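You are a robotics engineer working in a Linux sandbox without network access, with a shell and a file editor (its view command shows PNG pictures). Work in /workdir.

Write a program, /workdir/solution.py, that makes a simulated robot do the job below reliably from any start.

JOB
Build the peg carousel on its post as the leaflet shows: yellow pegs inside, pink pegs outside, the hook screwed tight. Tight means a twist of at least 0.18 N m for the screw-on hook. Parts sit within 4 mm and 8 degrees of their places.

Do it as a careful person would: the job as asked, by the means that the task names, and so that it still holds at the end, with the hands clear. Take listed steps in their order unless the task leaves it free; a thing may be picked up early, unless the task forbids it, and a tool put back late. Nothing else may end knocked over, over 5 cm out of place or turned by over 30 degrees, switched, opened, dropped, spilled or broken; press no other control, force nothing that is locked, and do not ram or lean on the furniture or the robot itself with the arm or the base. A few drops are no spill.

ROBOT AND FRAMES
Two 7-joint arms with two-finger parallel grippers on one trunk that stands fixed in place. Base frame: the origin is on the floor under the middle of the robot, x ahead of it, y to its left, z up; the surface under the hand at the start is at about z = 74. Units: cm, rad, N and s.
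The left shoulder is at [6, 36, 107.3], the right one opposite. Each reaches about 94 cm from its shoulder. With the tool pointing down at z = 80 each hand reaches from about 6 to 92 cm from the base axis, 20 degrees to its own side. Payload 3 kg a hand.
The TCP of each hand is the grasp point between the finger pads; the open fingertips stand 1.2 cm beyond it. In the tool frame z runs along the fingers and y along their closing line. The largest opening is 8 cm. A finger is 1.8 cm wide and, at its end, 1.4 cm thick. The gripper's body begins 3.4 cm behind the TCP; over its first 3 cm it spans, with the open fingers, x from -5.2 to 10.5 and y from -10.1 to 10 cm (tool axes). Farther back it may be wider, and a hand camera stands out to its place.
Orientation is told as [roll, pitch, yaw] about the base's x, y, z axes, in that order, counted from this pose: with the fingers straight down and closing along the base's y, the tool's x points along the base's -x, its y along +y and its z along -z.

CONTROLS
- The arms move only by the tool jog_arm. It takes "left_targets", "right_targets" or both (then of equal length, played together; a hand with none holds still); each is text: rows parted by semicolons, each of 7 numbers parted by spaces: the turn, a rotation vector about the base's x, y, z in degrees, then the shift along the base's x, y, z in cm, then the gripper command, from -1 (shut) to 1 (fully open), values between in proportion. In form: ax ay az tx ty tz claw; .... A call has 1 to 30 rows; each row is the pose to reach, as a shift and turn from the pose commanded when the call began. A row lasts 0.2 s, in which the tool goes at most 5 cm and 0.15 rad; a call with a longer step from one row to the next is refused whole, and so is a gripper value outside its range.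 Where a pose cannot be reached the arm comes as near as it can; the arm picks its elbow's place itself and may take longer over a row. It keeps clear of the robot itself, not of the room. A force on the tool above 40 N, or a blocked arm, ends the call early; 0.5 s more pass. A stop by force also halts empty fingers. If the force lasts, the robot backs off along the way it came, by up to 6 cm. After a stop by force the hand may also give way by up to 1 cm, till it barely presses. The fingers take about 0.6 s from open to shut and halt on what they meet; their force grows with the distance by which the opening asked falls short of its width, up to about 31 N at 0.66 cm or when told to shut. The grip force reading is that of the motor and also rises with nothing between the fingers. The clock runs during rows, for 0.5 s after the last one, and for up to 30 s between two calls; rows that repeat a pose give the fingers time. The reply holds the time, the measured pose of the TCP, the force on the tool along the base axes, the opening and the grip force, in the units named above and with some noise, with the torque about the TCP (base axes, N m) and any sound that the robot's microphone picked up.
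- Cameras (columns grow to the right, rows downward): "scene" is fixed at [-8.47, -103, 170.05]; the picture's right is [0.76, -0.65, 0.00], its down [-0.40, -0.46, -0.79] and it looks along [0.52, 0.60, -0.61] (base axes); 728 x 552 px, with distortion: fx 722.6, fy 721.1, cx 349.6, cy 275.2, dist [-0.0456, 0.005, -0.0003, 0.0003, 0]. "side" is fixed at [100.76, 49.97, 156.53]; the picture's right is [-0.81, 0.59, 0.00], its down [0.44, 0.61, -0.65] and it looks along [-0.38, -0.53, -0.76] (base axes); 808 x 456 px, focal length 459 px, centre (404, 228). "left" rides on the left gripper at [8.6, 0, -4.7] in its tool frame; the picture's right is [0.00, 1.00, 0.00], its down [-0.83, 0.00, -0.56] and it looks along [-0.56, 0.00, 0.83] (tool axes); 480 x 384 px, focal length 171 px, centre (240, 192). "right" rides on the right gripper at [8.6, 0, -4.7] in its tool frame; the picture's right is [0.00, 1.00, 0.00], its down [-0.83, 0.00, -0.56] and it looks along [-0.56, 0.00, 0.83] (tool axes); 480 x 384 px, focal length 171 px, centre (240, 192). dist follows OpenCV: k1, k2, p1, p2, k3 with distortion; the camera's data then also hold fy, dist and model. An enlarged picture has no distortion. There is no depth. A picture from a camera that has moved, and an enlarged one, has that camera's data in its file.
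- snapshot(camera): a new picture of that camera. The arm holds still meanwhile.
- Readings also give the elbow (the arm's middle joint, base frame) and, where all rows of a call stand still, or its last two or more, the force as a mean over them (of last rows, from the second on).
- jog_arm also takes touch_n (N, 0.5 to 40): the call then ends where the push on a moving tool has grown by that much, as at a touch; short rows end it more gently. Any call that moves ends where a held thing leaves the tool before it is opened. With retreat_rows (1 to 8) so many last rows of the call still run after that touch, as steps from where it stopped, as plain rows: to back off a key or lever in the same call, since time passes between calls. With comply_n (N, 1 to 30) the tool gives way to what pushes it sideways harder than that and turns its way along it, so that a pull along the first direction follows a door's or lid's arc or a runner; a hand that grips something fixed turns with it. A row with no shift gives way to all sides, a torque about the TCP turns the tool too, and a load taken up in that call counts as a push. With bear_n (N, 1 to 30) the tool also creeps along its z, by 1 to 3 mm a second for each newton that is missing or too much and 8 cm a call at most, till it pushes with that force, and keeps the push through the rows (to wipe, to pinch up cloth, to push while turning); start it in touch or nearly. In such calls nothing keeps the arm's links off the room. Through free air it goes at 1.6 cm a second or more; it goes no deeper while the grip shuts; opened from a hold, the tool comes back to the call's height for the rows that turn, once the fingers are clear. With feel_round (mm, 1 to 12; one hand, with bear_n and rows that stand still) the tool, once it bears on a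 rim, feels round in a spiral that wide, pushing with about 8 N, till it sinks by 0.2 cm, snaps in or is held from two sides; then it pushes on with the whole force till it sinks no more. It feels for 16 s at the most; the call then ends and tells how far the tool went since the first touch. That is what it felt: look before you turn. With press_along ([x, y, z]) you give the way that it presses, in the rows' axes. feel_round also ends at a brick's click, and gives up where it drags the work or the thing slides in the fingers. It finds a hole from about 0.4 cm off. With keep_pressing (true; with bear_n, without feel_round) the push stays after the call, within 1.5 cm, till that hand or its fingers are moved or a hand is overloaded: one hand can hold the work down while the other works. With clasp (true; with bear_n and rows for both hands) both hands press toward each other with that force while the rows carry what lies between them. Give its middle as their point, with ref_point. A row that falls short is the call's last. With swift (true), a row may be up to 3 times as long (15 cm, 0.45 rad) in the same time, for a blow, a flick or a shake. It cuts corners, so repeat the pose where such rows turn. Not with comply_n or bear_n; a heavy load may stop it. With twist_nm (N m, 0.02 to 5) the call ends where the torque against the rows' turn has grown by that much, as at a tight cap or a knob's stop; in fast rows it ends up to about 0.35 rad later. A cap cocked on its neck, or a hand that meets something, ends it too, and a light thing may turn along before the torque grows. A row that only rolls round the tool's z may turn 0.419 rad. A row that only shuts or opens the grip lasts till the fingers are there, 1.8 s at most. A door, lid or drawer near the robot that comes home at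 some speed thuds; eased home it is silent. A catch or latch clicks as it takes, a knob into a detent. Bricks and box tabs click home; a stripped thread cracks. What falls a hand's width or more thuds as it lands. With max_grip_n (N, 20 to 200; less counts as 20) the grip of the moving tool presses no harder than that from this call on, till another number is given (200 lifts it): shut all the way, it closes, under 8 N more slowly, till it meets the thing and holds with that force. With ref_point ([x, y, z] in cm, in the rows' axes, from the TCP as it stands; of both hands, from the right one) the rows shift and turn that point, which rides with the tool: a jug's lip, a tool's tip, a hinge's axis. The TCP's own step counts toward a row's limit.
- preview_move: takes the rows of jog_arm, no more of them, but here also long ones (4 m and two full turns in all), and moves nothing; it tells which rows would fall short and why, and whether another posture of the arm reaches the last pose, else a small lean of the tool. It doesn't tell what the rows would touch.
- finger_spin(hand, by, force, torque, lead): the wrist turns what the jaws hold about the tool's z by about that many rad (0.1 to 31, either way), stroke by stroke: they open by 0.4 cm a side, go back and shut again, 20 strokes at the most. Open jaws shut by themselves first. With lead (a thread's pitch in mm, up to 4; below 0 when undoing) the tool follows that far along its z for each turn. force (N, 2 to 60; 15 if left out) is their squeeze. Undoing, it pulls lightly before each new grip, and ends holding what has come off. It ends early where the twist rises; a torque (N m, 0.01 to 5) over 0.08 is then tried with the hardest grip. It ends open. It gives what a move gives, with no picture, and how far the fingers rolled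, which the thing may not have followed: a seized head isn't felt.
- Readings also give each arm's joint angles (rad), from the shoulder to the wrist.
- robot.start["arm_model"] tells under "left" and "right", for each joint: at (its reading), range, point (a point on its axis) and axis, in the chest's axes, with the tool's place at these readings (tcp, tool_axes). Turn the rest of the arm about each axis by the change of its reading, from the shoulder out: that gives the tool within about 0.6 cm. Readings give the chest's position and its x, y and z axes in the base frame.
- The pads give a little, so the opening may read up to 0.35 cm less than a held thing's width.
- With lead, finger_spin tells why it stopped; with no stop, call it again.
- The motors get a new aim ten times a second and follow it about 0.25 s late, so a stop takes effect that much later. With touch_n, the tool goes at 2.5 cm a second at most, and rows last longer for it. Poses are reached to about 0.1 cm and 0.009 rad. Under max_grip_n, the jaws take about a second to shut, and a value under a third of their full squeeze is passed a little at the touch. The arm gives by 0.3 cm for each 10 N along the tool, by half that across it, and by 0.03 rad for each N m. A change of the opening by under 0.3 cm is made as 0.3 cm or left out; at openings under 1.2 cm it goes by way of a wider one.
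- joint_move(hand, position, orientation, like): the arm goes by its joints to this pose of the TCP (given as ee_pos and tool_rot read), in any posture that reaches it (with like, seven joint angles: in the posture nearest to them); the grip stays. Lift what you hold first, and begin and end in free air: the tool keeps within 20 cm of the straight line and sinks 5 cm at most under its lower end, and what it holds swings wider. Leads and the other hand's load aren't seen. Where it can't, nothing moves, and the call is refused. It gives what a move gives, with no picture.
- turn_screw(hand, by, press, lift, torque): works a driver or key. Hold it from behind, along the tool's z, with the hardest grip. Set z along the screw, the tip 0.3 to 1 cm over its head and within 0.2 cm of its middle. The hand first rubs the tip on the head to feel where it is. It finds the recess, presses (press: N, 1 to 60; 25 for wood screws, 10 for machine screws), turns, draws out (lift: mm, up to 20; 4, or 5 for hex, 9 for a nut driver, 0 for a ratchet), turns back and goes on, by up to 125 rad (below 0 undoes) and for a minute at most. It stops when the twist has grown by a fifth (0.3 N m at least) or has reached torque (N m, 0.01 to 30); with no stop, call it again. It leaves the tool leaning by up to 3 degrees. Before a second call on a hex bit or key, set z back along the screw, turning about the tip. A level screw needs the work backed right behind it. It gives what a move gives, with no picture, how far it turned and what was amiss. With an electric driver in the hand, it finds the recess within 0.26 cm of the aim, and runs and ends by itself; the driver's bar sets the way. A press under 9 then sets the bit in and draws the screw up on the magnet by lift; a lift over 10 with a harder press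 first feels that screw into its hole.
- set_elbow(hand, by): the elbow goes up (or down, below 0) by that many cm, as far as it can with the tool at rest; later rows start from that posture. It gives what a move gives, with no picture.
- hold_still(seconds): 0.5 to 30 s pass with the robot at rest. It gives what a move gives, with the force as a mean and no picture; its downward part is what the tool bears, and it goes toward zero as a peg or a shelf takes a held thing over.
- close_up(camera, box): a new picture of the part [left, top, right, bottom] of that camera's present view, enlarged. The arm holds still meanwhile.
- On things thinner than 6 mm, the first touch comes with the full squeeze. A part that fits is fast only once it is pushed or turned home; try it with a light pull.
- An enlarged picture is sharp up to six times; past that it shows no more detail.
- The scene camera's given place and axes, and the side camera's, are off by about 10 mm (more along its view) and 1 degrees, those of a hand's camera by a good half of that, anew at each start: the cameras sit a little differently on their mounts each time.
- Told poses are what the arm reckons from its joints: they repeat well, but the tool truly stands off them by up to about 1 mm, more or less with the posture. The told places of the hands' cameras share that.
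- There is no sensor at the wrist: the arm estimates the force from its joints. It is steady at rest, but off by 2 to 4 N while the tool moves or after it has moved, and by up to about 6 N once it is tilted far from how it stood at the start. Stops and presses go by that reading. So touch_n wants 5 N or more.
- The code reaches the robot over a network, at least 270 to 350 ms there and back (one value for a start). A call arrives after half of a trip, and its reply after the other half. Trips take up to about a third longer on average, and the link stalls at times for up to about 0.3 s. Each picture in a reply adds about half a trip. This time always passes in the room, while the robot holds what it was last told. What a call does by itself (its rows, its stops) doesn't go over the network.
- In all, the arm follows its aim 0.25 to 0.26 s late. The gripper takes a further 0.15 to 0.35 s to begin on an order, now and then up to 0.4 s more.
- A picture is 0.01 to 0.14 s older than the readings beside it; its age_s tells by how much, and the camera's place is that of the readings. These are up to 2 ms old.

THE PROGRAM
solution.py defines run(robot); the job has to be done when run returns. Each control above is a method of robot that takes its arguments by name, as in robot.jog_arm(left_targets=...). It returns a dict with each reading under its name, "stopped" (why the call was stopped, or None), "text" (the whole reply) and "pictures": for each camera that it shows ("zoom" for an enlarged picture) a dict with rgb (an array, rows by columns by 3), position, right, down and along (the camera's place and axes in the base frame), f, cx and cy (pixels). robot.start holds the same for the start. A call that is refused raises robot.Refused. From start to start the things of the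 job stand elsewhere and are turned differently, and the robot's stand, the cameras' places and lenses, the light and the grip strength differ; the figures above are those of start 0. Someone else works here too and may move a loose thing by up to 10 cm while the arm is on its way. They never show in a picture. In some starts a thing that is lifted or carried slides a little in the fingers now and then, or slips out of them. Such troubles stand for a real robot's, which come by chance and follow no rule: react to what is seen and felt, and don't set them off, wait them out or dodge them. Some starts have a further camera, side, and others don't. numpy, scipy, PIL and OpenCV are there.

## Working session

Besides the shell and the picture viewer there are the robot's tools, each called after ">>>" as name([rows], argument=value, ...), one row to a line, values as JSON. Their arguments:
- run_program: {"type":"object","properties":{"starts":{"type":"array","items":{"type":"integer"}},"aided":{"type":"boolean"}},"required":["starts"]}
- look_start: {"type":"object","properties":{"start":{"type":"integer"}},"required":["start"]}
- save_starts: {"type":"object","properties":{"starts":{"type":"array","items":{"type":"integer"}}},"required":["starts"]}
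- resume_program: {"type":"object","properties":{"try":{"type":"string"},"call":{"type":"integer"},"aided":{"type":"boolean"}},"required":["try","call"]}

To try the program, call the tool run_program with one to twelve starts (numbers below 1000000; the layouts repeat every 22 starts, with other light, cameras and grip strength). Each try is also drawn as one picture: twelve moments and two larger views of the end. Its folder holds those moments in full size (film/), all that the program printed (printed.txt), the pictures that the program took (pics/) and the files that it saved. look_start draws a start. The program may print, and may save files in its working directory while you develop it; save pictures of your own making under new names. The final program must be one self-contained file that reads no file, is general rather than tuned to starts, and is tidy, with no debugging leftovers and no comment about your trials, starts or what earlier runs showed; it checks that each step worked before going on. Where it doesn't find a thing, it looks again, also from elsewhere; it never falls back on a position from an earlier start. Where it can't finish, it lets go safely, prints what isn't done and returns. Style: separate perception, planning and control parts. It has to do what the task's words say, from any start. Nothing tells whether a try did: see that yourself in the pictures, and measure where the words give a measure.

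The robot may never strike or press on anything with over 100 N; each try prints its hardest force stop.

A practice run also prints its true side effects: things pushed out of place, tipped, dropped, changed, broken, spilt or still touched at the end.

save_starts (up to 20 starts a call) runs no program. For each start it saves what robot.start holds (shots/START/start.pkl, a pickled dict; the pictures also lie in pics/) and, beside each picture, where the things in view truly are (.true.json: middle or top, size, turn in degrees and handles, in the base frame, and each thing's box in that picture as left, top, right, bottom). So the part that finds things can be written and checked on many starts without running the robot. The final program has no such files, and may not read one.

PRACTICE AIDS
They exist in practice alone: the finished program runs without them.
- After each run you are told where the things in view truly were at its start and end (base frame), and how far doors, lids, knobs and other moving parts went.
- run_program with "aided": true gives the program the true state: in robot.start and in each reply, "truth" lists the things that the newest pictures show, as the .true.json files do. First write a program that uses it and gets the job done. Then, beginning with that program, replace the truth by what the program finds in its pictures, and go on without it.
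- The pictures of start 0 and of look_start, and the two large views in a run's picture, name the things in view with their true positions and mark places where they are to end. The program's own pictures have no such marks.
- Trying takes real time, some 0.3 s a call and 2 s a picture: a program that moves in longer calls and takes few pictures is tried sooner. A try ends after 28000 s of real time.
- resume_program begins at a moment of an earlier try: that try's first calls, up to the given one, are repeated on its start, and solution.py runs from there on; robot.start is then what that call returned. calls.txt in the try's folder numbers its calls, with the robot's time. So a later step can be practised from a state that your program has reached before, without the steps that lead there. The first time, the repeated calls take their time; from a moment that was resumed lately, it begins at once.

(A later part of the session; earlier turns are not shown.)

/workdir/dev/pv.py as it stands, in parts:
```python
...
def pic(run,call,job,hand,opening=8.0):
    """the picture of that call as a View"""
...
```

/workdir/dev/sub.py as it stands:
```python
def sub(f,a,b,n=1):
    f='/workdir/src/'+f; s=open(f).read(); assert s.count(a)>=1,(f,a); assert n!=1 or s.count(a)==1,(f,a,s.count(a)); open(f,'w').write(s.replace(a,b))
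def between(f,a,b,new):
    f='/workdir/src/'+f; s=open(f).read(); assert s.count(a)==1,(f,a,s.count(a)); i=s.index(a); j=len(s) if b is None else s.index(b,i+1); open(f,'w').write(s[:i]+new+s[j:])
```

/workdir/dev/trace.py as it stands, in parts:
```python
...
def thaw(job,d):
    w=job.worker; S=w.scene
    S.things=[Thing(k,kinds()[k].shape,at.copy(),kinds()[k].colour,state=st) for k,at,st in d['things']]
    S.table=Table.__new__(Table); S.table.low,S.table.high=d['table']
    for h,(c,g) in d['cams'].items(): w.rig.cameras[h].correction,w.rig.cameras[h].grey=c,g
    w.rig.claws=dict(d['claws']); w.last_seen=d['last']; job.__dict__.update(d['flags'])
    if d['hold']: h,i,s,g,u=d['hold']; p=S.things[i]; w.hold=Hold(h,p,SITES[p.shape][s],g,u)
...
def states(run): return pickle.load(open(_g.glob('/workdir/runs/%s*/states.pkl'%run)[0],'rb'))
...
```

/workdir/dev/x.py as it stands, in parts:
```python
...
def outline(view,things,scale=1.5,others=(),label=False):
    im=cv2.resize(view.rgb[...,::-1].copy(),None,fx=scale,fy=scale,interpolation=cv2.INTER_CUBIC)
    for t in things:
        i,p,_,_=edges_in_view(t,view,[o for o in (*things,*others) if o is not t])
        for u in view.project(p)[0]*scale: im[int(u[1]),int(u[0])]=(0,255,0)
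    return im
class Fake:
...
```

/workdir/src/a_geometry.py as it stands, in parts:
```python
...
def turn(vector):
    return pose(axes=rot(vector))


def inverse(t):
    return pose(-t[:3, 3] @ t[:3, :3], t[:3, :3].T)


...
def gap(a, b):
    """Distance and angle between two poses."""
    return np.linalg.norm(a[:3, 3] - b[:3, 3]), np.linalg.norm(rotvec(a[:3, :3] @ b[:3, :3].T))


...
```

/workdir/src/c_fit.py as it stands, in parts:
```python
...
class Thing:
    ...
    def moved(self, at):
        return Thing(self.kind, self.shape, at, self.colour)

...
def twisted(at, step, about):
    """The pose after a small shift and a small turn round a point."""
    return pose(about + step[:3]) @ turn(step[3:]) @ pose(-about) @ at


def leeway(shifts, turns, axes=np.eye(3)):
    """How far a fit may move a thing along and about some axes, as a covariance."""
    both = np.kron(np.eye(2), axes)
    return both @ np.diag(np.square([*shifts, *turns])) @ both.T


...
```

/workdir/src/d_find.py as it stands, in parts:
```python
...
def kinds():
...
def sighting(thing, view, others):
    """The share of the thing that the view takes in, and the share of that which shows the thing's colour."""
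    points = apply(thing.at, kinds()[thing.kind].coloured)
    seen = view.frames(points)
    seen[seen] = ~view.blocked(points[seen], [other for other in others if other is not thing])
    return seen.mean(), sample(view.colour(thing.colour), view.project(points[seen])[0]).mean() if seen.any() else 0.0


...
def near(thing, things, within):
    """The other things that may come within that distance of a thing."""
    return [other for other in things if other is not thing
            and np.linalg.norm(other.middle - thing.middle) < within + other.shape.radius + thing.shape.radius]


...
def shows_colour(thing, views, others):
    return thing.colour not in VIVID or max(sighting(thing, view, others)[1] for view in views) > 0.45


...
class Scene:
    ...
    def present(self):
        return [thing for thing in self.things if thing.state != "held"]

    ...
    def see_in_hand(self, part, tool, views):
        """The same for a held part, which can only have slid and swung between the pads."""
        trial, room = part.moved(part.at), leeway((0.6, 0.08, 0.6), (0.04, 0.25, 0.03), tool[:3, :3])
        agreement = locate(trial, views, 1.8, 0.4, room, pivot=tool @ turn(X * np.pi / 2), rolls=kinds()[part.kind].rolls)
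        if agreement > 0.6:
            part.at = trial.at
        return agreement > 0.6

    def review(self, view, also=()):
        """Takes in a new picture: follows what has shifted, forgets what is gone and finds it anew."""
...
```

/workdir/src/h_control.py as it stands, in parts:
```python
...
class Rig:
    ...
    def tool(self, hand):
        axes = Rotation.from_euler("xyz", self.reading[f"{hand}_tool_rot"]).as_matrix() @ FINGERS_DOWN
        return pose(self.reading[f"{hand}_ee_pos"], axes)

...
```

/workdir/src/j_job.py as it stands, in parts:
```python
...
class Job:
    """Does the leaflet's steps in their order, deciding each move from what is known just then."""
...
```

```bash
cd /workdir && cat src/c_fit.py
```

```text
# ======================================================================================================================
# Perception, part 1: pictures, and the fitting of known shapes to their edges
# ======================================================================================================================

VIVID = ("blue", "pink", "yellow")


def ramp(values, low, high):
    return np.clip((values - low) / (high - low), 0, 1)


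def sample(image, pixels):
    """The image at these (column, row) places; the first pixel spans 0 to 1."""
    flat = (pixels.reshape(-1, 2) - 0.5).astype(np.float32)
    count = len(flat)
    flat = np.vstack([flat, np.zeros((-count % 256 + 256, 2), np.float32)]).reshape(-1, 256, 2)
    values = cv2.remap(image, flat, None, cv2.INTER_LINEAR, borderMode=cv2.BORDER_REPLICATE)
    return values.reshape(-1, *image.shape[2:])[:count].reshape(pixels.shape[:-1] + image.shape[2:])


@dataclass
class Camera:
    """What has been learnt about a camera: how it truly sits on its mount, and its colour for the grey table."""
    correction: np.ndarray = field(default_factory=lambda: np.eye(4))
    grey: np.ndarray = field(default_factory=lambda: np.full(3, 55.0))


class View:
    """One picture with its camera's place, and the robot's own parts that may hide things in it."""

    def __init__(self, picture, camera, blockers=()):
        axes = Rotation.from_matrix(np.column_stack([picture["right"], picture["down"], picture["along"]]))
        self.told = pose(picture["position"], axes.as_matrix())
        self.camera, self.blockers = camera, list(blockers)
        self.rgb = picture["rgb"]
        self.f, self.centre = float(picture["f"]), np.array([picture["cx"], picture["cy"]], float)
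        self.size = np.array(self.rgb.shape[1::-1])
        self._cache = {}

    @property
    def at(self):
        return self.told @ self.camera.correction

    @property
    def eye(self):
        return self.at[:3, 3]

    def project(self, points):
        local = apply(inverse(self.at), points)
        depth = local[..., 2]
        return local[..., :2] / np.maximum(depth, 0.5)[..., None] * self.f + self.centre, depth

    def frames(self, points, margin=2):
        pixels, depth = self.project(points)
        return (depth > 1) & ((pixels > margin) & (pixels < self.size - margin)).all(-1)

    def blocked(self, points, things=(), grow=0.1):
        """Whether the robot or one of these things lies between the camera and each point."""
        out, eye, things = np.zeros(len(points), bool), self.eye, (*self.blockers, *things)
        if len(points) and things:
            middles = np.array([thing.middle for thing in things]) - eye
            off_line = (middles ** 2).sum(1) - np.maximum(unit(points - eye) @ middles.T, 0).max(0) ** 2
            for thing in itertools.compress(things, off_line < np.array([thing.shape.radius + 0.3 for thing in things]) ** 2):
                back = inverse(thing.at)
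                out |= thing.shape.hides(apply(back, eye), apply(back, points), -grow, 0.99)
        return out

    def look_up(self, image, poses, points, layers=0):
        """The image's value at each point for each pose; the image has a border that stands for all beyond it."""
        local = (inverse(self.at) @ poses)[:, :3].astype(np.float32)
        x, y, z = (local[:, i, :3] @ points.T.astype(np.float32) + local[:, i, 3:] for i in range(3))
        scale = np.float32(self.f) / np.maximum(z, 0.5)
        columns = (x * scale + np.float32(self.centre[0] + 1)).clip(0, self.size[0] + 1).astype(np.int32)
        rows = (y * scale + np.float32(self.centre[1] + 1)).clip(0, self.size[1] + 1).astype(np.int32)
        return image.reshape(-1, *image.shape[-2:])[layers, rows, columns]

    def sharpness(self, height):
        """For each pixel, a weight that grows with the detail in which it shows a level plane."""
        columns, rows = ((np.arange(count) + 0.5 - middle) / self.f for count, middle in zip(self.size, self.centre))
        sink = -(self.at[2, 0] * columns + self.at[2, 1] * rows[:, None] + self.at[2, 2])
        per_cm = self.f * np.maximum(sink, 0) / (self.eye[2] - height) / np.sqrt(1 + columns ** 2 + rows[:, None] ** 2)
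        return (np.minimum(per_cm, 12) ** 2 / 25).astype(np.float32)

    def cover(self, things, grow=0):
        """The pixels that these things take up, widened by some pixels."""
        mask = np.zeros(self.rgb.shape[:2], np.uint8)
        for thing in things:
            for solid in thing.shape.solids:
                pixels, depth = self.project(apply(thing.at, solid.rings.reshape(-1, 3)))
                if (depth > 0.5).sum() > 2:
                    hull = cv2.convexHull((pixels[depth > 0] - 0.5).clip(-4000, 4000).astype(np.float32))
                    cv2.fillConvexPoly(mask, np.round(hull * 4).astype(np.int32), 1, shift=2)
        return cv2.dilate(mask, np.ones((2 * grow + 1,) * 2, np.uint8)) > 0

    def edge_maps(self, slack):
        """For each of eight directions, from 0 to 1, whether an edge runs across it within `slack` pixels."""
        if ("edges", slack) not in self._cache:
            image = self.blurred(1.4 if slack > 2 else 0.7)
            level = np.linalg.norm(image, axis=2) + 40
            across, down = (cv2.Sobel(image, cv2.CV_32F, k, 1 - k, scale=0.25) for k in (1, 0))
            xx, xy, yy = ((a * b).sum(2) for a, b in ((across, across), (across, down), (down, down)))
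            strength = ramp(np.sqrt(np.sqrt(xx + yy) / level), 0.12, 0.3)
            disc = cv2.getStructuringElement(cv2.MORPH_ELLIPSE, (2 * slack + 1,) * 2)
            maps = []
            for c, s in polygon(16)[:8].astype(np.float32):
                aligned = ramp((c * c * xx + 2 * c * s * xy + s * s * yy) / (xx + yy + 1e-6), 0.7, 0.92)
                maps.append(np.pad(cv2.dilate(cv2.blur(strength * aligned, (3, 3)), disc), 1, constant_values=0.3))
            self._cache["edges", slack] = np.array(maps, np.float32)
        return self._cache["edges", slack]

    def forget_workings(self):
        self._cache.clear()

    def blurred(self, sigma):
        if sigma not in self._cache:
            self._cache[sigma] = cv2.GaussianBlur(self.rgb.astype(np.float32), (0, 0), sigma)
        return self._cache[sigma]

    def colour(self, name):
        """For each pixel, from 0 to 1, how well it shows the named colour."""
        if name not in self._cache:
            rgb = self.blurred(0.7) / self.camera.grey.astype(np.float32)
            total = rgb.sum(2) + 0.08
            red, green, blue = (rgb[..., i] / total for i in range(3))
            tint = np.maximum(np.abs(red - blue), np.abs(red - green))
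            self._cache[name] = {
                "blue": lambda: ramp(blue - red, 0.08, 0.2),
                "pink": lambda: ramp(red - green, 0.06, 0.15) * ramp(blue - green, -0.05, 0.0),
                "yellow": lambda: ramp(green - blue, 0.16, 0.25),
                "wood": lambda: ramp(red - blue, 0.09, 0.15) * ramp(green - blue, 0.2, 0.16) * ramp(green - blue, 0.02, 0.06),
                "white": lambda: ramp(tint, 0.13, 0.08) * ramp(total / 3 / self.table_shade(total / 3, tint), 1.3, 1.75),
                "grey": lambda: ramp(tint, 0.11, 0.07) * ramp(total / 3, 1.9, 1.6) * ramp(total / 3, 0.2, 0.3),
            }[name]().astype(np.float32)
        return self._cache[name]

    @staticmethod
    def table_shade(brightness, tint):
        """How bright the table is in this picture, which may lie in the robot's shadow."""
        neutral = brightness[(tint < 0.08) & (brightness > 0.25) & (brightness < 1.6)]
        return np.percentile(neutral, 50) if neutral.size > 500 else 1.0


@dataclass(eq=False)
class Thing:
    kind: str
    shape: Shape
    at: np.ndarray
    colour: str = None
    views: list = field(default_factory=list)
    state: str = "loose"
    sure: bool = False
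    lay_at: list = field(default_factory=list)

    @property
    def middle(self):
        return apply(self.at, self.shape.middle)

    def moved(self, at):
        return Thing(self.kind, self.shape, at, self.colour)

    def skin(self):
        return apply(self.at, self.shape.skin)

    def distance(self, points):
        return self.shape.distance(apply(inverse(self.at), points))


@dataclass
class Edges:
    """Edge points of a thing, and how far (cm, along `across`) the picture shows each edge from there."""
    index: np.ndarray
    points: np.ndarray
    across: np.ndarray
    offset: np.ndarray
    weight: np.ndarray
    length: np.ndarray
    pixel: np.ndarray


def edges_in_view(thing, view, others):
    """The thing's edge points that the picture should show: their indices, places, ways outward and contour flags."""
    index, across, contour = thing.shape.visible_edges(apply(inverse(thing.at), view.eye))
    points, across = apply(thing.at, thing.shape.points[index]), across @ thing.at[:3, :3].T
    keep = view.frames(points, 4)
    keep[keep] = ~view.blocked(points[keep], others)
    return index[keep], points[keep], across[keep], contour[keep]


def measure_edges(thing, view, reach, others=()):
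    """Looks for each visible edge of the thing in the picture, up to `reach` cm to either side."""
    shape = thing.shape
    index, points, across, contour = edges_in_view(thing, view, others)
    if len(index) < 5:
        return None
    tangents = shape.tangents[index] @ thing.at[:3, :3].T
    pixels = view.project(points)[0]
    along = (view.project(points + 0.01 * tangents)[0] - pixels) / 0.01
    outward = (view.project(points + 0.01 * across)[0] - pixels) / 0.01
    normal = unit(along)[:, ::-1] * (1, -1)
    scale = (normal * outward).sum(1)
    normal, scale = normal * np.sign(scale)[:, None], np.abs(scale) + 1e-6
    span = np.maximum(reach * scale, 2.5)
    steps = np.linspace(-1, 1, 25) * span[:, None]
    stride = span / 12
    sigma = 0.7 * 2 ** int(np.clip(np.round(np.log2(np.median(stride) / 0.7)), 0, 3))
    line = pixels[:, None] + steps[..., None] * normal[:, None]
    aside = (along * shape.length[index, None] / 3)[:, None]
    half = (np.maximum(stride, 1.0)[:, None] * normal)[:, None]
    image = view.blurred(sigma)
    outer = sum(sample(image, line + half + k * aside) for k in (-1, 0, 1)) / 3
    inner = sum(sample(image, line - half + k * aside) for k in (-1, 0, 1)) / 3
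    change = np.linalg.norm(outer - inner, axis=2)
    strength = change / (np.linalg.norm(outer + inner, axis=2) / 2 + 40)
    merit = np.sqrt(strength)
    if thing.colour in VIVID:
        mask = view.colour(thing.colour)
        within, without = sample(mask, line - 1.7 * half), sample(mask, line + 1.7 * half)
        merit = merit * np.where(contour[:, None], 0.25 + 1.2 * np.maximum(within - without, 0),
                                 0.3 + 0.7 * np.maximum(within, without))
    peak = np.zeros(change.shape, bool)
    peak[:, 1:-1] = (change[:, 1:-1] >= change[:, :-2]) & (change[:, 1:-1] > change[:, 2:])
    best = np.argmax(peak * merit * np.exp(-1.2 * np.linspace(-1, 1, 25) ** 2), axis=1).clip(1, 23)
    rows = np.arange(len(best))
    before, top, after = (change[rows, best + k] for k in (-1, 0, 1))
    fine = np.clip(0.5 * (before - after) / np.minimum(before - 2 * top + after, -1e-6), -0.5, 0.5)
    weight = peak[rows, best] * ramp(merit[rows, best], 0.13, 0.36)
    seen_length = shape.length[index] * np.linalg.norm(along, axis=1) / scale
    return Edges(index, points, across, (steps[rows, best] + fine * stride) / scale, weight, seen_length.clip(0, 1), 1 / scale)


def twisted(at, step, about):
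    """The pose after a small shift and a small turn round a point."""
    return pose(about + step[:3]) @ turn(step[3:]) @ pose(-about) @ at


def leeway(shifts, turns, axes=np.eye(3)):
    """How far a fit may move a thing along and about some axes, as a covariance."""
    both = np.kron(np.eye(2), axes)
    return both @ np.diag(np.square([*shifts, *turns])) @ both.T


STANDING = leeway((1, 1, 0.01), (0.001, 0.001, 0.3))
LYING = leeway((1, 1, 0.05), (0.015, 0.015, 0.3))
PROPPED = leeway((1, 1, 0.1), (0.04, 0.04, 0.3))
LEANING = leeway((1, 1, 1), (0.3, 0.3, 0.3))
CARRYING = leeway((0.3, 0.3, 0.03), (0.004, 0.004, 0.06))
SETTLING = leeway((0.3, 0.3, 0.3), (0.05, 0.05, 0.1))
SCREWING = leeway((0.15, 0.15, 0.2), (0.02, 0.02, 0.1))
MOUNT_LEEWAY = leeway((0.5, 0.5, 0.6), (0.012, 0.012, 0.012))


def edge_weights(edges, reach):
    noise = 0.012 + 0.4 * edges.pixel
    band = np.maximum(0.6 * reach, 2.5 * noise)
    return edges.weight * edges.length / noise ** 2 / (1 + (2 * edges.offset / band) ** 2) ** 2


def fit(things, views, leeways, reaches, others=(), cameras=()):
    """Moves the things till their edges lie on those in the views (or in their own); `cameras` are fitted too."""
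    count = len(things)
    first = [thing.at.copy() for thing in things]
    spreads = [room + np.outer(*[np.r_[0, 0, 0, thing.at[:3, 2]]] * 2) * thing.shape.rolls for thing, room in zip(things, leeways)]
    belief = np.linalg.inv(block_diag(*spreads, *[MOUNT_LEEWAY] * len(cameras)))
    slot = {id(camera): count + k for k, camera in enumerate(cameras)}
    for reach in np.repeat(reaches, 2):
        drift = [np.r_[thing.middle - apply(at, thing.shape.middle), rotvec(thing.at[:3, :3] @ at[:3, :3].T)]
                 for thing, at in zip(things, first)]
        drift += [np.r_[camera.correction[:3, 3], rotvec(camera.correction[:3, :3])] for camera in cameras]
        normal, pull = belief.copy(), -belief @ np.concatenate(drift)
        for k, thing, view in ((k, thing, view) for k, thing in enumerate(things) for view in views or thing.views):
            edges = measure_edges(thing, view, reach, [other for other in (*things, *others) if other is not thing])
            if edges is None:
                continue
            slope = np.zeros((len(edges.points), len(pull)))
            slope[:, 6 * k:6 * k + 6] = np.hstack([edges.across, np.cross(edges.points - thing.middle, edges.across)])
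            if id(view.camera) in slot:
                axes, at = view.at[:3, :3], 6 * slot[id(view.camera)]
                slope[:, at:at + 6] = -np.hstack([edges.across @ axes, np.cross(edges.points - view.eye, edges.across) @ axes])
            weights = edge_weights(edges, reach)
            normal += slope.T @ (slope * weights[:, None])
            pull += slope.T @ (weights * edges.offset)
        steps = np.linalg.solve(normal, pull).reshape(-1, 6)
        for thing, step in zip(things, steps):
            thing.at = twisted(thing.at, step, thing.middle)
        for camera, step in zip(cameras, steps[count:]):
            camera.correction = camera.correction @ pose(step[:3], rot(step[3:]))


def edge_agreement(thing, views, others=(), within=0.06):
    """The share of the thing's visible edges that the pictures show where they should be."""
    found = total = 0.0
    for view in views:
        edges = measure_edges(thing, view, 0.15, others)
        if edges is not None:
            found += (edges.length * np.minimum(2 * edges.weight, 1) * (np.abs(edges.offset) < within + edges.pixel)).sum()
            total += edges.length.sum()
    return found / total if total > 3 else 0.0


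def edge_scores(thing, view, poses, slack, others):
    """For many poses near the thing's own, roughly how many of its edges the picture shows within `slack` cm."""
    index, points, _, _ = edges_in_view(thing, view, others)
    if len(index) < 5:
        return np.zeros(len(poses))
    some = np.argsort(thing.shape.length[index].cumsum() % 1)[:160]
    index, points = index[some], points[some]
    along = view.project(points + 0.01 * thing.shape.tangents[index] @ thing.at[:3, :3].T)[0] - view.project(points)[0]
    layers = np.round(np.arctan2(along[:, 0], -along[:, 1]) * 8 / np.pi).astype(int) % 8
    maps = view.edge_maps(int(np.clip(round(slack * view.f / np.linalg.norm(thing.middle - view.eye)), 0, 8)))
    weights = thing.shape.length[index] / thing.shape.length[index].sum()
    return view.look_up(maps, poses, thing.shape.points[index], layers) @ weights


def poses_round(at, pivot, shift, angle, step, lever):
    """A grid of poses: shifted in the plane of the pivot's x and y, and turned about its z."""
    shifts = step * np.arange(-round(shift / step), round(shift / step) + 1)
    angles = step / lever * np.arange(-round(angle * lever / step), round(angle * lever / step) + 1)
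    moves = np.array([turn(Z * a) for a in angles]).repeat(len(shifts) ** 2, axis=0)
    moves[:, :2, 3] = np.tile(list(itertools.product(shifts, shifts)), (len(angles), 1))
    return pivot @ moves @ (inverse(pivot) @ at)


def distinct(poses, scores, shape, apart, count):
    """Indices of the best poses that differ from each other by more than `apart` cm."""
    order = np.argsort(-scores)[:2000]
    marks = np.einsum("nij,mj->nmi", poses[order, :3, :3], shape.core[:4]) + poses[order, None, :3, 3]
    chosen = []
    while len(order) and len(chosen) < count:
        chosen.append(order[0])
        other = np.linalg.norm(marks - marks[0], axis=2).max(1) > apart
        order, marks = order[other], marks[other]
    return chosen


def locate(thing, views, shift, angle, room, others=(), pivot=None, rolls=()):
    """Searches round the thing's pose (level, or in a pivot's plane), fits it, and tells how well its edges agree."""
    pivot = pose(thing.middle) if pivot is None else pivot
    step = max(0.14, shift / 9)
    poses = poses_round(thing.at, pivot, shift, angle, step, 0.7 * thing.shape.radius)
    scores = np.mean([edge_scores(thing, view, poses, 0.6 * step, others) for view in views], axis=0)
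    if thing.colour in VIVID:
        scores += np.mean([view.look_up(np.pad(view.colour(thing.colour), 1, mode="edge"), poses, thing.shape.core).mean(1)
                           for view in views], axis=0)
    starts = [thing.at, *poses[distinct(poses, scores, thing.shape, 2.5 * step, 3)]]
    tries = [thing.moved(at) for at in (*starts, *(starts[1] @ turn(Z * roll) for roll in rolls))]
    for trial in tries:
        fit([trial], views, [room], (1.8 * step, 0.15, 0.1), others)
    agreements = np.array([edge_agreement(trial, views, others) for trial in tries])
    best = np.argmax(agreements - 0.02 * np.array([gap(trial.at, thing.at)[0] for trial in tries]))
    thing.at = tries[best].at
    return agreements[best]


def reconcile(sightings, cameras):
    """Moves standing things and the cameras on their mounts till they agree with (thing, view, pose seen there)."""
    things = list(dict.fromkeys(thing for thing, _, _ in sightings))
    first = [thing.at for thing in things]
    pixels = [view.project(apply(at, thing.shape.core[:6]))[0] for thing, view, at in sightings]

    def misses(values):
        mounts, moves = values[:6 * len(cameras)].reshape(-1, 6), values[6 * len(cameras):].reshape(-1, 3)
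        for camera, mount in zip(cameras, mounts * np.sqrt(MOUNT_LEEWAY.diagonal())):
            camera.correction = pose(mount[:3], rot(mount[3:]))
        for thing, at, (x, y, angle) in zip(things, first, moves):
            thing.at = pose((x, y, 0)) @ at @ turn(0.1 * angle * at[2, :3])
        seen = [view.project(apply(thing.at, thing.shape.core[:6]))[0] for thing, view, _ in sightings]
        return np.r_[np.ravel(np.subtract(seen, pixels)) * np.repeat([170 / view.f for _, view, _ in sightings], 12), mounts.ravel() / 2]

    misses(least_squares(misses, np.zeros(6 * len(cameras) + 3 * len(things)), loss="soft_l1", max_nfev=15).x)
```

```bash
cd /workdir && grep -h "see_in_hand" runs/03[4-7]*/log.txt | awk '{k=$3; a=($4=="peg")?$6:$5; b=int(a*10); h[k" "b]++} END{for(x in h) print x,h[x]}' | sort | tr '\n' ';'; echo; grep -H "see_in_hand" runs/03[4-7]*/log.txt | awk '{a=($5=="peg")?$7:$6; if(a<0.7) print}' | cut -c6-130; sed -n 204,260p runs/037_start106/log.txt | grep -v elbow | cut -c1-150 | head -30
```

```text
arm 10 102;arm 2 3;arm 3 3;arm 4 2;arm 5 4;arm 6 18;arm 7 38;arm 8 162;arm 9 560;hook 0 3;hook 10 7;hook 6 1;hook 7 2;hook 8 27;hook 9 106;hub 7 1;hub 8 7;hub 9 83;pink 10 12;pink 6 1;pink 7 3;pink 8 95;pink 9 875;yellow 10 9;yellow 5 1;yellow 6 11;yellow 7 73;yellow 8 413;yellow 9 623;
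034_start28/log.txt:      #362 see_in_hand arm agree 0.68 moved [-0.04 -0.    0.06] tilt 0.4 turn 0.4
034_start29/log.txt:      #825 see_in_hand yellow peg agree 0.53 moved [-0.71  1.39 -0.3 ] tilt 21.6 turn 22.6
034_start33/log.txt:      #60 see_in_hand yellow peg agree 0.68 moved [-0.06  0.02 -0.12] tilt 2.8 turn 2.9
034_start33/log.txt:      #64 see_in_hand yellow peg agree 0.66 moved [-0.1  -0.23 -0.13] tilt 17.9 turn 18.0
034_start35/log.txt:      #362 see_in_hand arm agree 0.69 moved [0.03 0.05 0.03] tilt 0.2 turn 0.2
034_start36/log.txt:      #348 see_in_hand arm agree 0.59 moved [0.05 0.1  0.03] tilt 0.4 turn 0.4
034_start36/log.txt:      #368 see_in_hand arm agree 0.61 moved [-0.02 -0.   -0.04] tilt 0.1 turn 0.1
034_start36/log.txt:      #388 see_in_hand arm agree 0.57 moved [-0.02 -0.01  0.01] tilt 0.5 turn 0.6
034_start36/log.txt:      #409 see_in_hand arm agree 0.61 moved [ 0.02 -0.04  0.04] tilt 0.4 turn 0.4
034_start37/log.txt:      #64 see_in_hand yellow peg agree 0.68 moved [ 0.02 -0.04  0.17] tilt 10.9 turn 133.0
034_start37/log.txt:      #67 see_in_hand yellow peg agree 0.65 moved [0.06 0.12 0.05] tilt 3.7 turn 61.6
034_start37/log.txt:      #100 see_in_hand hook agree 0.00 moved [0. 0. 0.] tilt 0.0 turn 0.0
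034_start37/log.txt:      #322 see_in_hand arm agree 0.28 moved [-0.1  -0.03  0.01] tilt 0.6 turn 0.6
034_start37/log.txt:      #342 see_in_hand arm agree 0.29 moved [ 0.09 -0.04  0.03] tilt 0.7 turn 0.7
034_start37/log.txt:      #378 see_in_hand arm agree 0.35 moved [0.04 1.24 0.53] tilt 4.6 turn 4.6
035_start38/log.txt:      #368 see_in_hand arm agree 0.69 moved [-0.04  0.03  0.07] tilt 0.2 turn 0.2
035_start39/log.txt:      #798 see_in_hand yellow peg agree 0.66 moved [ 0.02  0.08 -0.09] tilt 1.3 turn 10.7
035_start40/log.txt:      #435 see_in_hand arm agree 0.69 moved [-0.01  0.07  0.11] tilt 0.6 turn 0.6
035_start49/log.txt:      #352 see_in_hand arm agree 0.69 moved [ 0.01  0.02 -0.01] tilt 0.3 turn 0.3
035_start49/log.txt:      #377 see_in_hand arm agree 0.52 moved [ 0.03 -0.04  0.01] tilt 0.3 turn 0.3
035_start49/log.txt:      #441 see_in_hand arm agree 0.48 moved [-0.05  0.06  0.03] tilt 0.5 turn 0.6
035_start49/log.txt:      #462 see_in_hand arm agree 0.36 moved [-0.05 -0.01 -0.03] tilt 0.8 turn 0.8
036_start47/log.txt:      #425 see_in_hand arm agree 0.65 moved [-0.05  0.    0.01] tilt 0.9 turn 0.9
036_start47/log.txt:      #445 see_in_hand arm agree 0.62 moved [-0.03 -0.02  0.02] tilt 0.8 turn 0.8
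036_start47/log.txt:      #466 see_in_hand arm agree 0.65 moved [ 0.02 -0.04  0.08] tilt 1.1 turn 1.1
036_start47/log.txt:      #487 see_in_hand arm agree 0.64 moved [0.   0.02 0.11] tilt 0.8 turn 0.8
036_start52/log.txt:      #583 see_in_hand arm agree 0.66 moved [ 0.02 -0.02  0.06] tilt 0.3 turn 0.3
036_start52/log.txt:      #644 see_in_hand arm agree 0.56 moved [-0.01 -0.    0.  ] tilt 0.3 turn 0.3
036_start52/log.txt:      #669 see_in_hand arm agree 0.48 moved [-0.02  0.    0.09] tilt 0.6 turn 0.7
036_start52/log.txt:      #709 see_in_hand hook agree 0.66 moved [ 0.06 -0.04  0.04] tilt 1.3 turn 1.5
036_start57/log.txt:      #443 see_in_hand arm agree 0.26 moved [-0.09 -0.15 -0.23] tilt 0.2 turn 0.7
036_start59/log.txt:      #62 see_in_hand yellow peg agree 0.67 moved [ 0.03 -0.01 -0.07] tilt 0.6 turn 4.1
036_start59/log.txt:      #98 see_in_hand hook agree 0.00 moved [0. 0. 0.] tilt 0.0 turn 0.0
036_start59/log.txt:      #329 see_in_hand arm agree 0.60 moved [-0.02 -0.04  0.06] tilt 0.9 turn 0.9
036_start86/log.txt:      #377 see_in_hand arm agree 0.69 moved [-0.03 -0.03  0.01] tilt 0.6 turn 0.6
037_start102/log.txt:      #431 see_in_hand arm agree 0.69 moved [-0.21 -0.05  0.06] tilt 0.5 turn 0.5
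037_start104/log.txt:      #493 see_in_hand arm agree 0.69 moved [-0.    0.04  0.02] tilt 0.7 turn 0.7
037_start104/log.txt:      #505 see_in_hand arm agree 0.62 moved [ 0.18 -0.11 -0.06] tilt 0.2 turn 0.2
037_start104/log.txt:      #520 see_in_hand arm agree 0.64 moved [ 0.12 -1.22 -0.99] tilt 3.2 turn 3.2
037_start104/log.txt:      #992 see_in_hand yellow peg agree 0.69 moved [ 0.03  0.13 -0.1 ] tilt 1.0 turn 1.0
037_start106/log.txt:      #407 see_in_hand arm agree 0.35 moved [-0.06  0.1   1.48] tilt 24.7 turn 24.7
037_start108/log.txt:      #1164 see_in_hand pink peg agree 0.62 moved [ 0.01  0.02 -0.01] tilt 0.7 turn 0.7
037_start81/log.txt:      #63 see_in_hand yellow peg agree 0.63 moved [-0.03 -0.02 -0.09] tilt 0.3 turn 0.8
037_start81/log.txt:      #151 see_in_hand hook agree 0.00 moved [0. 0. 0.] tilt 0.0 turn 0.0
037_start81/log.txt:      #692 see_in_hand yellow peg agree 0.69 moved [-0.    0.12 -0.09] tilt 0.4 turn 2.1
037_start81/log.txt:      #694 see_in_hand yellow peg agree 0.68 moved [0.01 0.03 0.04] tilt 0.1 turn 0.8
037_start81/log.txt:      #748 see_in_hand yellow peg agree 0.69 moved [ 0.06  0.01 -0.08] tilt 1.1 turn 91.1
#458 t876 r854 search
      #461 refit arm agree 0.37 moved [-0.54  0.09 -0.36] tilt 3.5 turn 4.1
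      #461 refit arm agree 0.37 moved [-0.54  0.09 -0.36] tilt 3.5 turn 4.1
#461 t884 r861 look_again arm [59.64 -9.63 75.4 ]
      #468 identify arm False agree 0.01 at [59.64 -9.63 75.4 ] axis [0. 0. 1.] moved [0. 0. 0.]
   !! the arm isn't where it was
#469 t904 r877 look_again arm [ 73.08 -20.31  75.35]
      #476 identify arm False agree 0.00 at [ 73.08 -20.31  75.35] axis [0.16 0.99 0.  ] moved [0. 0. 0.]
   !! the arm isn't where it was
#477 t924 r892 look_again arm [ 59.61 -10.93  75.4 ]
      #481 identify arm False agree 0.01 at [ 59.61 -10.93  75.4 ] axis [-0. -0.  1.] moved [0. 0. 0.]
   !! the arm isn't where it was
#482 t936 r899 search
#485 t946 r907 look_again arm [ 65.42 -14.41  75.4 ]
      #489 identify arm False agree 0.12 at [ 65.42 -14.41  75.4 ] axis [0.01 0.   1.  ] moved [0. 0. 0.]
      #490 refit arm agree 0.35 moved [-0.53  0.1  -0.26] tilt 3.4 turn 3.9
      #490 refit arm agree 0.35 moved [-0.53  0.1  -0.26] tilt 3.4 turn 3.9
   !! the arm isn't where it was
#490 t953 r919 look_again arm [ 60.84 -14.09  75.41]
      #494 identify arm False agree 0.11 at [ 60.84 -14.09  75.41] axis [ 0. -0.  1.] moved [0. 0. 0.]
      #495 refit arm agree 0.24 moved [-0.12 -0.09 -0.06] tilt 0.7 turn 2.2
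      #495 refit arm agree 0.24 moved [-0.12 -0.09 -0.06] tilt 0.7 turn 2.2
   !! the arm isn't where it was
#495 t968 r933 look_again arm [ 65.77 -14.66  75.4 ]
      #500 identify arm False agree 0.12 at [ 65.77 -14.66  75.4 ] axis [ 0. -0.  1.] moved [0. 0. 0.]
   !! the arm isn't where it was
#501 t986 r947 look_again arm [60.15 -9.98 75.4 ]
      #505 identify arm False agree 0.03 at [60.15 -9.98 75.4 ] axis [0. 0. 1.] moved [0. 0. 0.]
   !! the arm isn't where it was
#506 t1000 r955 search
```

```bash
cd /workdir && cat > /tmp/e.py <<'EOF'
exec(open('/workdir/dev/sub.py').read())
between('d_find.py','    def see_in_hand(','    def review(','''    def see_in_hand(self, part, tool, views):
        """Refits a held part, which can only have slid and swung between the pads. Tells whether it is seen."""
        def fitted(swing):
            trial = part.moved(twisted(part.at, np.r_[0, 0, 0, swing * tool[:3, 1]], tool[:3, 3]))
            agreement = locate(trial, views, 1.8, 0.4, room, others, tool @ turn(X * np.pi / 2), rolls)
            return agreement * shows_colour(trial, views, others) - 0.08 * bool(swing), trial.at

        room, rolls = leeway((0.6, 0.08, 0.6), (0.04, 0.25, 0.03), tool[:3, :3]), kinds()[part.kind].rolls
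        others, tries = near(part, self.present(), 0), []
        for swing in (0, 0.7, -0.7, 1.4, -1.4):
            tries += [fitted(swing)] if not tries or tries[0][0] < 0.7 else []
        agreement, at = max(tries, key=lambda option: option[0])
        if agreement > 0.6:
            part.at = at
        return agreement > 0.6

''')
EOF
python3 /tmp/e.py; cat > /tmp/t.py <<'EOF'
exec(open('/workdir/dev/pv.py').read())
_l=_locate; A=[]
def locate(t,*a,**k): r=_l(t,*a,**k); A.append(round(float(r),2)); return r
ims=[]
for run,calls in [('034_start36',(348,368,388,409)),('034_start37',(322,342,378)),('035_start49',(377,441,462)),('036_start52',(644,669)),('036_start57',(443,)),('037_start104',(505,520)),('037_start106',(384,407))]:
    for c in calls:
        s=[s for s in states(run) if s['call']<c][-1]
        s['flags']={k:v for k,v in s['flags'].items()}
        job=Job(Fake(0)); thaw(job,s); w=job.worker; h=w.hold; v=pic(run,c,job,h.hand,h.site.width); tool=v.blockers[0].at
        p=h.part; p.at=tool@inverse(h.grip); b=p.at; A.clear(); r=job.scene.see_in_hand(p,tool,[v])
        print(run,c,r,A,'turn %.0f'%np.degrees(gap(p.at,b)[1]),'shown %.2f'%sighting(p,v,[])[1]); ims.append(outline(v,[p],0.75,near(p,job.scene.present(),0)))
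ims+=[ims[0]*0]*(-len(ims)%4); cv2.imwrite('/tmp/m.png',np.vstack([np.hstack(ims[i:i+4]) for i in range(0,len(ims),4)]))
EOF
python3 /tmp/t.py
```

```text
034_start36 348 True [0.96] turn 4 shown 0.50
034_start36 368 True [0.92] turn 3 shown 0.39
034_start36 388 True [0.82] turn 0 shown 0.36
034_start36 409 False [0.57, 0.29, 0.35, 0.3, 0.66] turn 0 shown 0.36
034_start37 322 False [0.51, 0.0, 0.29, 0.02, 0.25] turn 0 shown 0.15
034_start37 342 False [0.69, 0.0, 0.35, 0.15, 0.39] turn 0 shown 0.05
034_start37 378 False [0.0, 0.0, 0.12, 0.48, 0.0] turn 0 shown 0.17
035_start49 377 True [0.86] turn 0 shown 0.51
035_start49 441 False [0.0, 0.0, 0.0, 0.0, 0.0] turn 0 shown 0.28
035_start49 462 False [0.0, 0.0, 0.0, 0.0, 0.0] turn 0 shown 0.24
036_start52 644 False [0.74, 0.42, 0.3, 0.44, 0.36] turn 0 shown 0.28
036_start52 669 False [0.54, 0.03, 0.28, 0.43, 0.83] turn 0 shown 0.19
036_start57 443 True [0.64, 0.41, 0.24, 0.03, 0.16] turn 19 shown 0.79Traceback (most recent call last):
  File "/tmp/t.py", line 9, in <module>
    job=Job(Fake(0)); thaw(job,s); w=job.worker; h=w.hold; v=pic(run,c,job,h.hand,h.site.width); tool=v.blockers[0].at
                                                                           ^^^^^^
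AttributeError: 'NoneType' object has no attribute 'hand'
```

View /tmp/m.png

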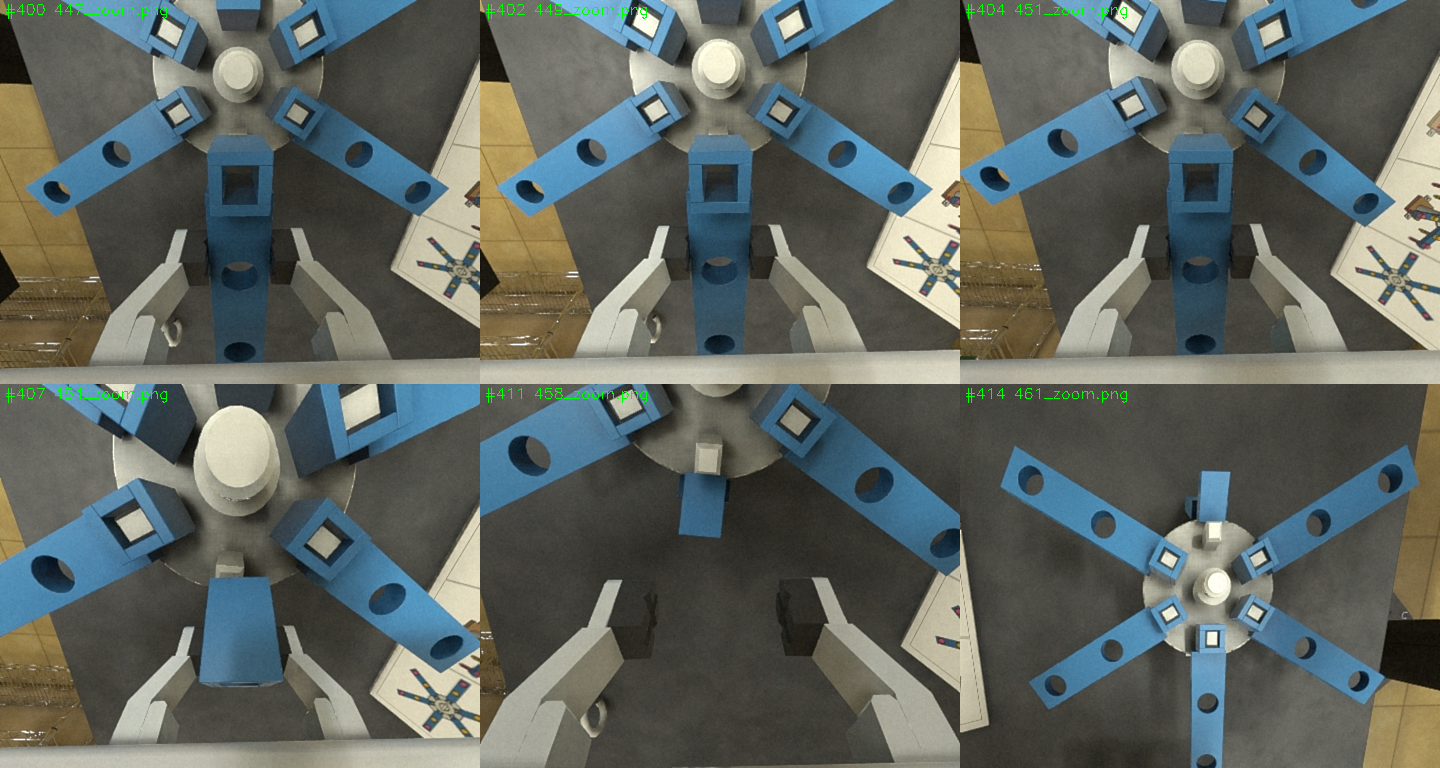

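```bash
cd /workdir && sed -i "s/('037_start104',(505,520)),//; s/'shown %.2f'%sighting(p,v,\[\])\[1\]/'seen,shown',np.round(sighting(p.moved(b),v,near(p,job.scene.present(),0)),2)/" /tmp/t.py && python3 /tmp/t.py
```

```text
034_start36 348 True [0.96] turn 4 seen,shown [0.48 0.59]
034_start36 368 True [0.92] turn 3 seen,shown [0.62 0.48]
034_start36 388 True [0.82] turn 0 seen,shown [0.65 0.45]
034_start36 409 False [0.57, 0.29, 0.35, 0.3, 0.66] turn 0 seen,shown [0.58 0.57]
034_start37 322 False [0.51, 0.0, 0.29, 0.02, 0.25] turn 0 seen,shown [0.08 0.28]
034_start37 342 False [0.69, 0.0, 0.35, 0.15, 0.39] turn 0 seen,shown [0.1  0.11]
034_start37 378 False [0.0, 0.0, 0.12, 0.48, 0.0] turn 0 seen,shown [0. 0.]
035_start49 377 True [0.86] turn 0 seen,shown [0.42 0.91]
035_start49 441 False [0.0, 0.0, 0.0, 0.0, 0.0] turn 0 seen,shown [0. 0.]
035_start49 462 False [0.0, 0.0, 0.0, 0.0, 0.0] turn 0 seen,shown [0. 0.]
036_start52 644 False [0.74, 0.42, 0.3, 0.44, 0.36] turn 0 seen,shown [0.6  0.33]
036_start52 669 False [0.54, 0.03, 0.28, 0.43, 0.83] turn 0 seen,shown [0.42 0.46]
036_start57 443 True [0.64, 0.41, 0.24, 0.03, 0.16] turn 19 seen,shown [0.75 0.77]
037_start106 384 True [1.0] turn 1 seen,shown [0.83 0.97]
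037_start106 407 True [0.25, 0.98, 0.28, 0.67, 0.48] turn 36 seen,shown [0.88 0.51]
```

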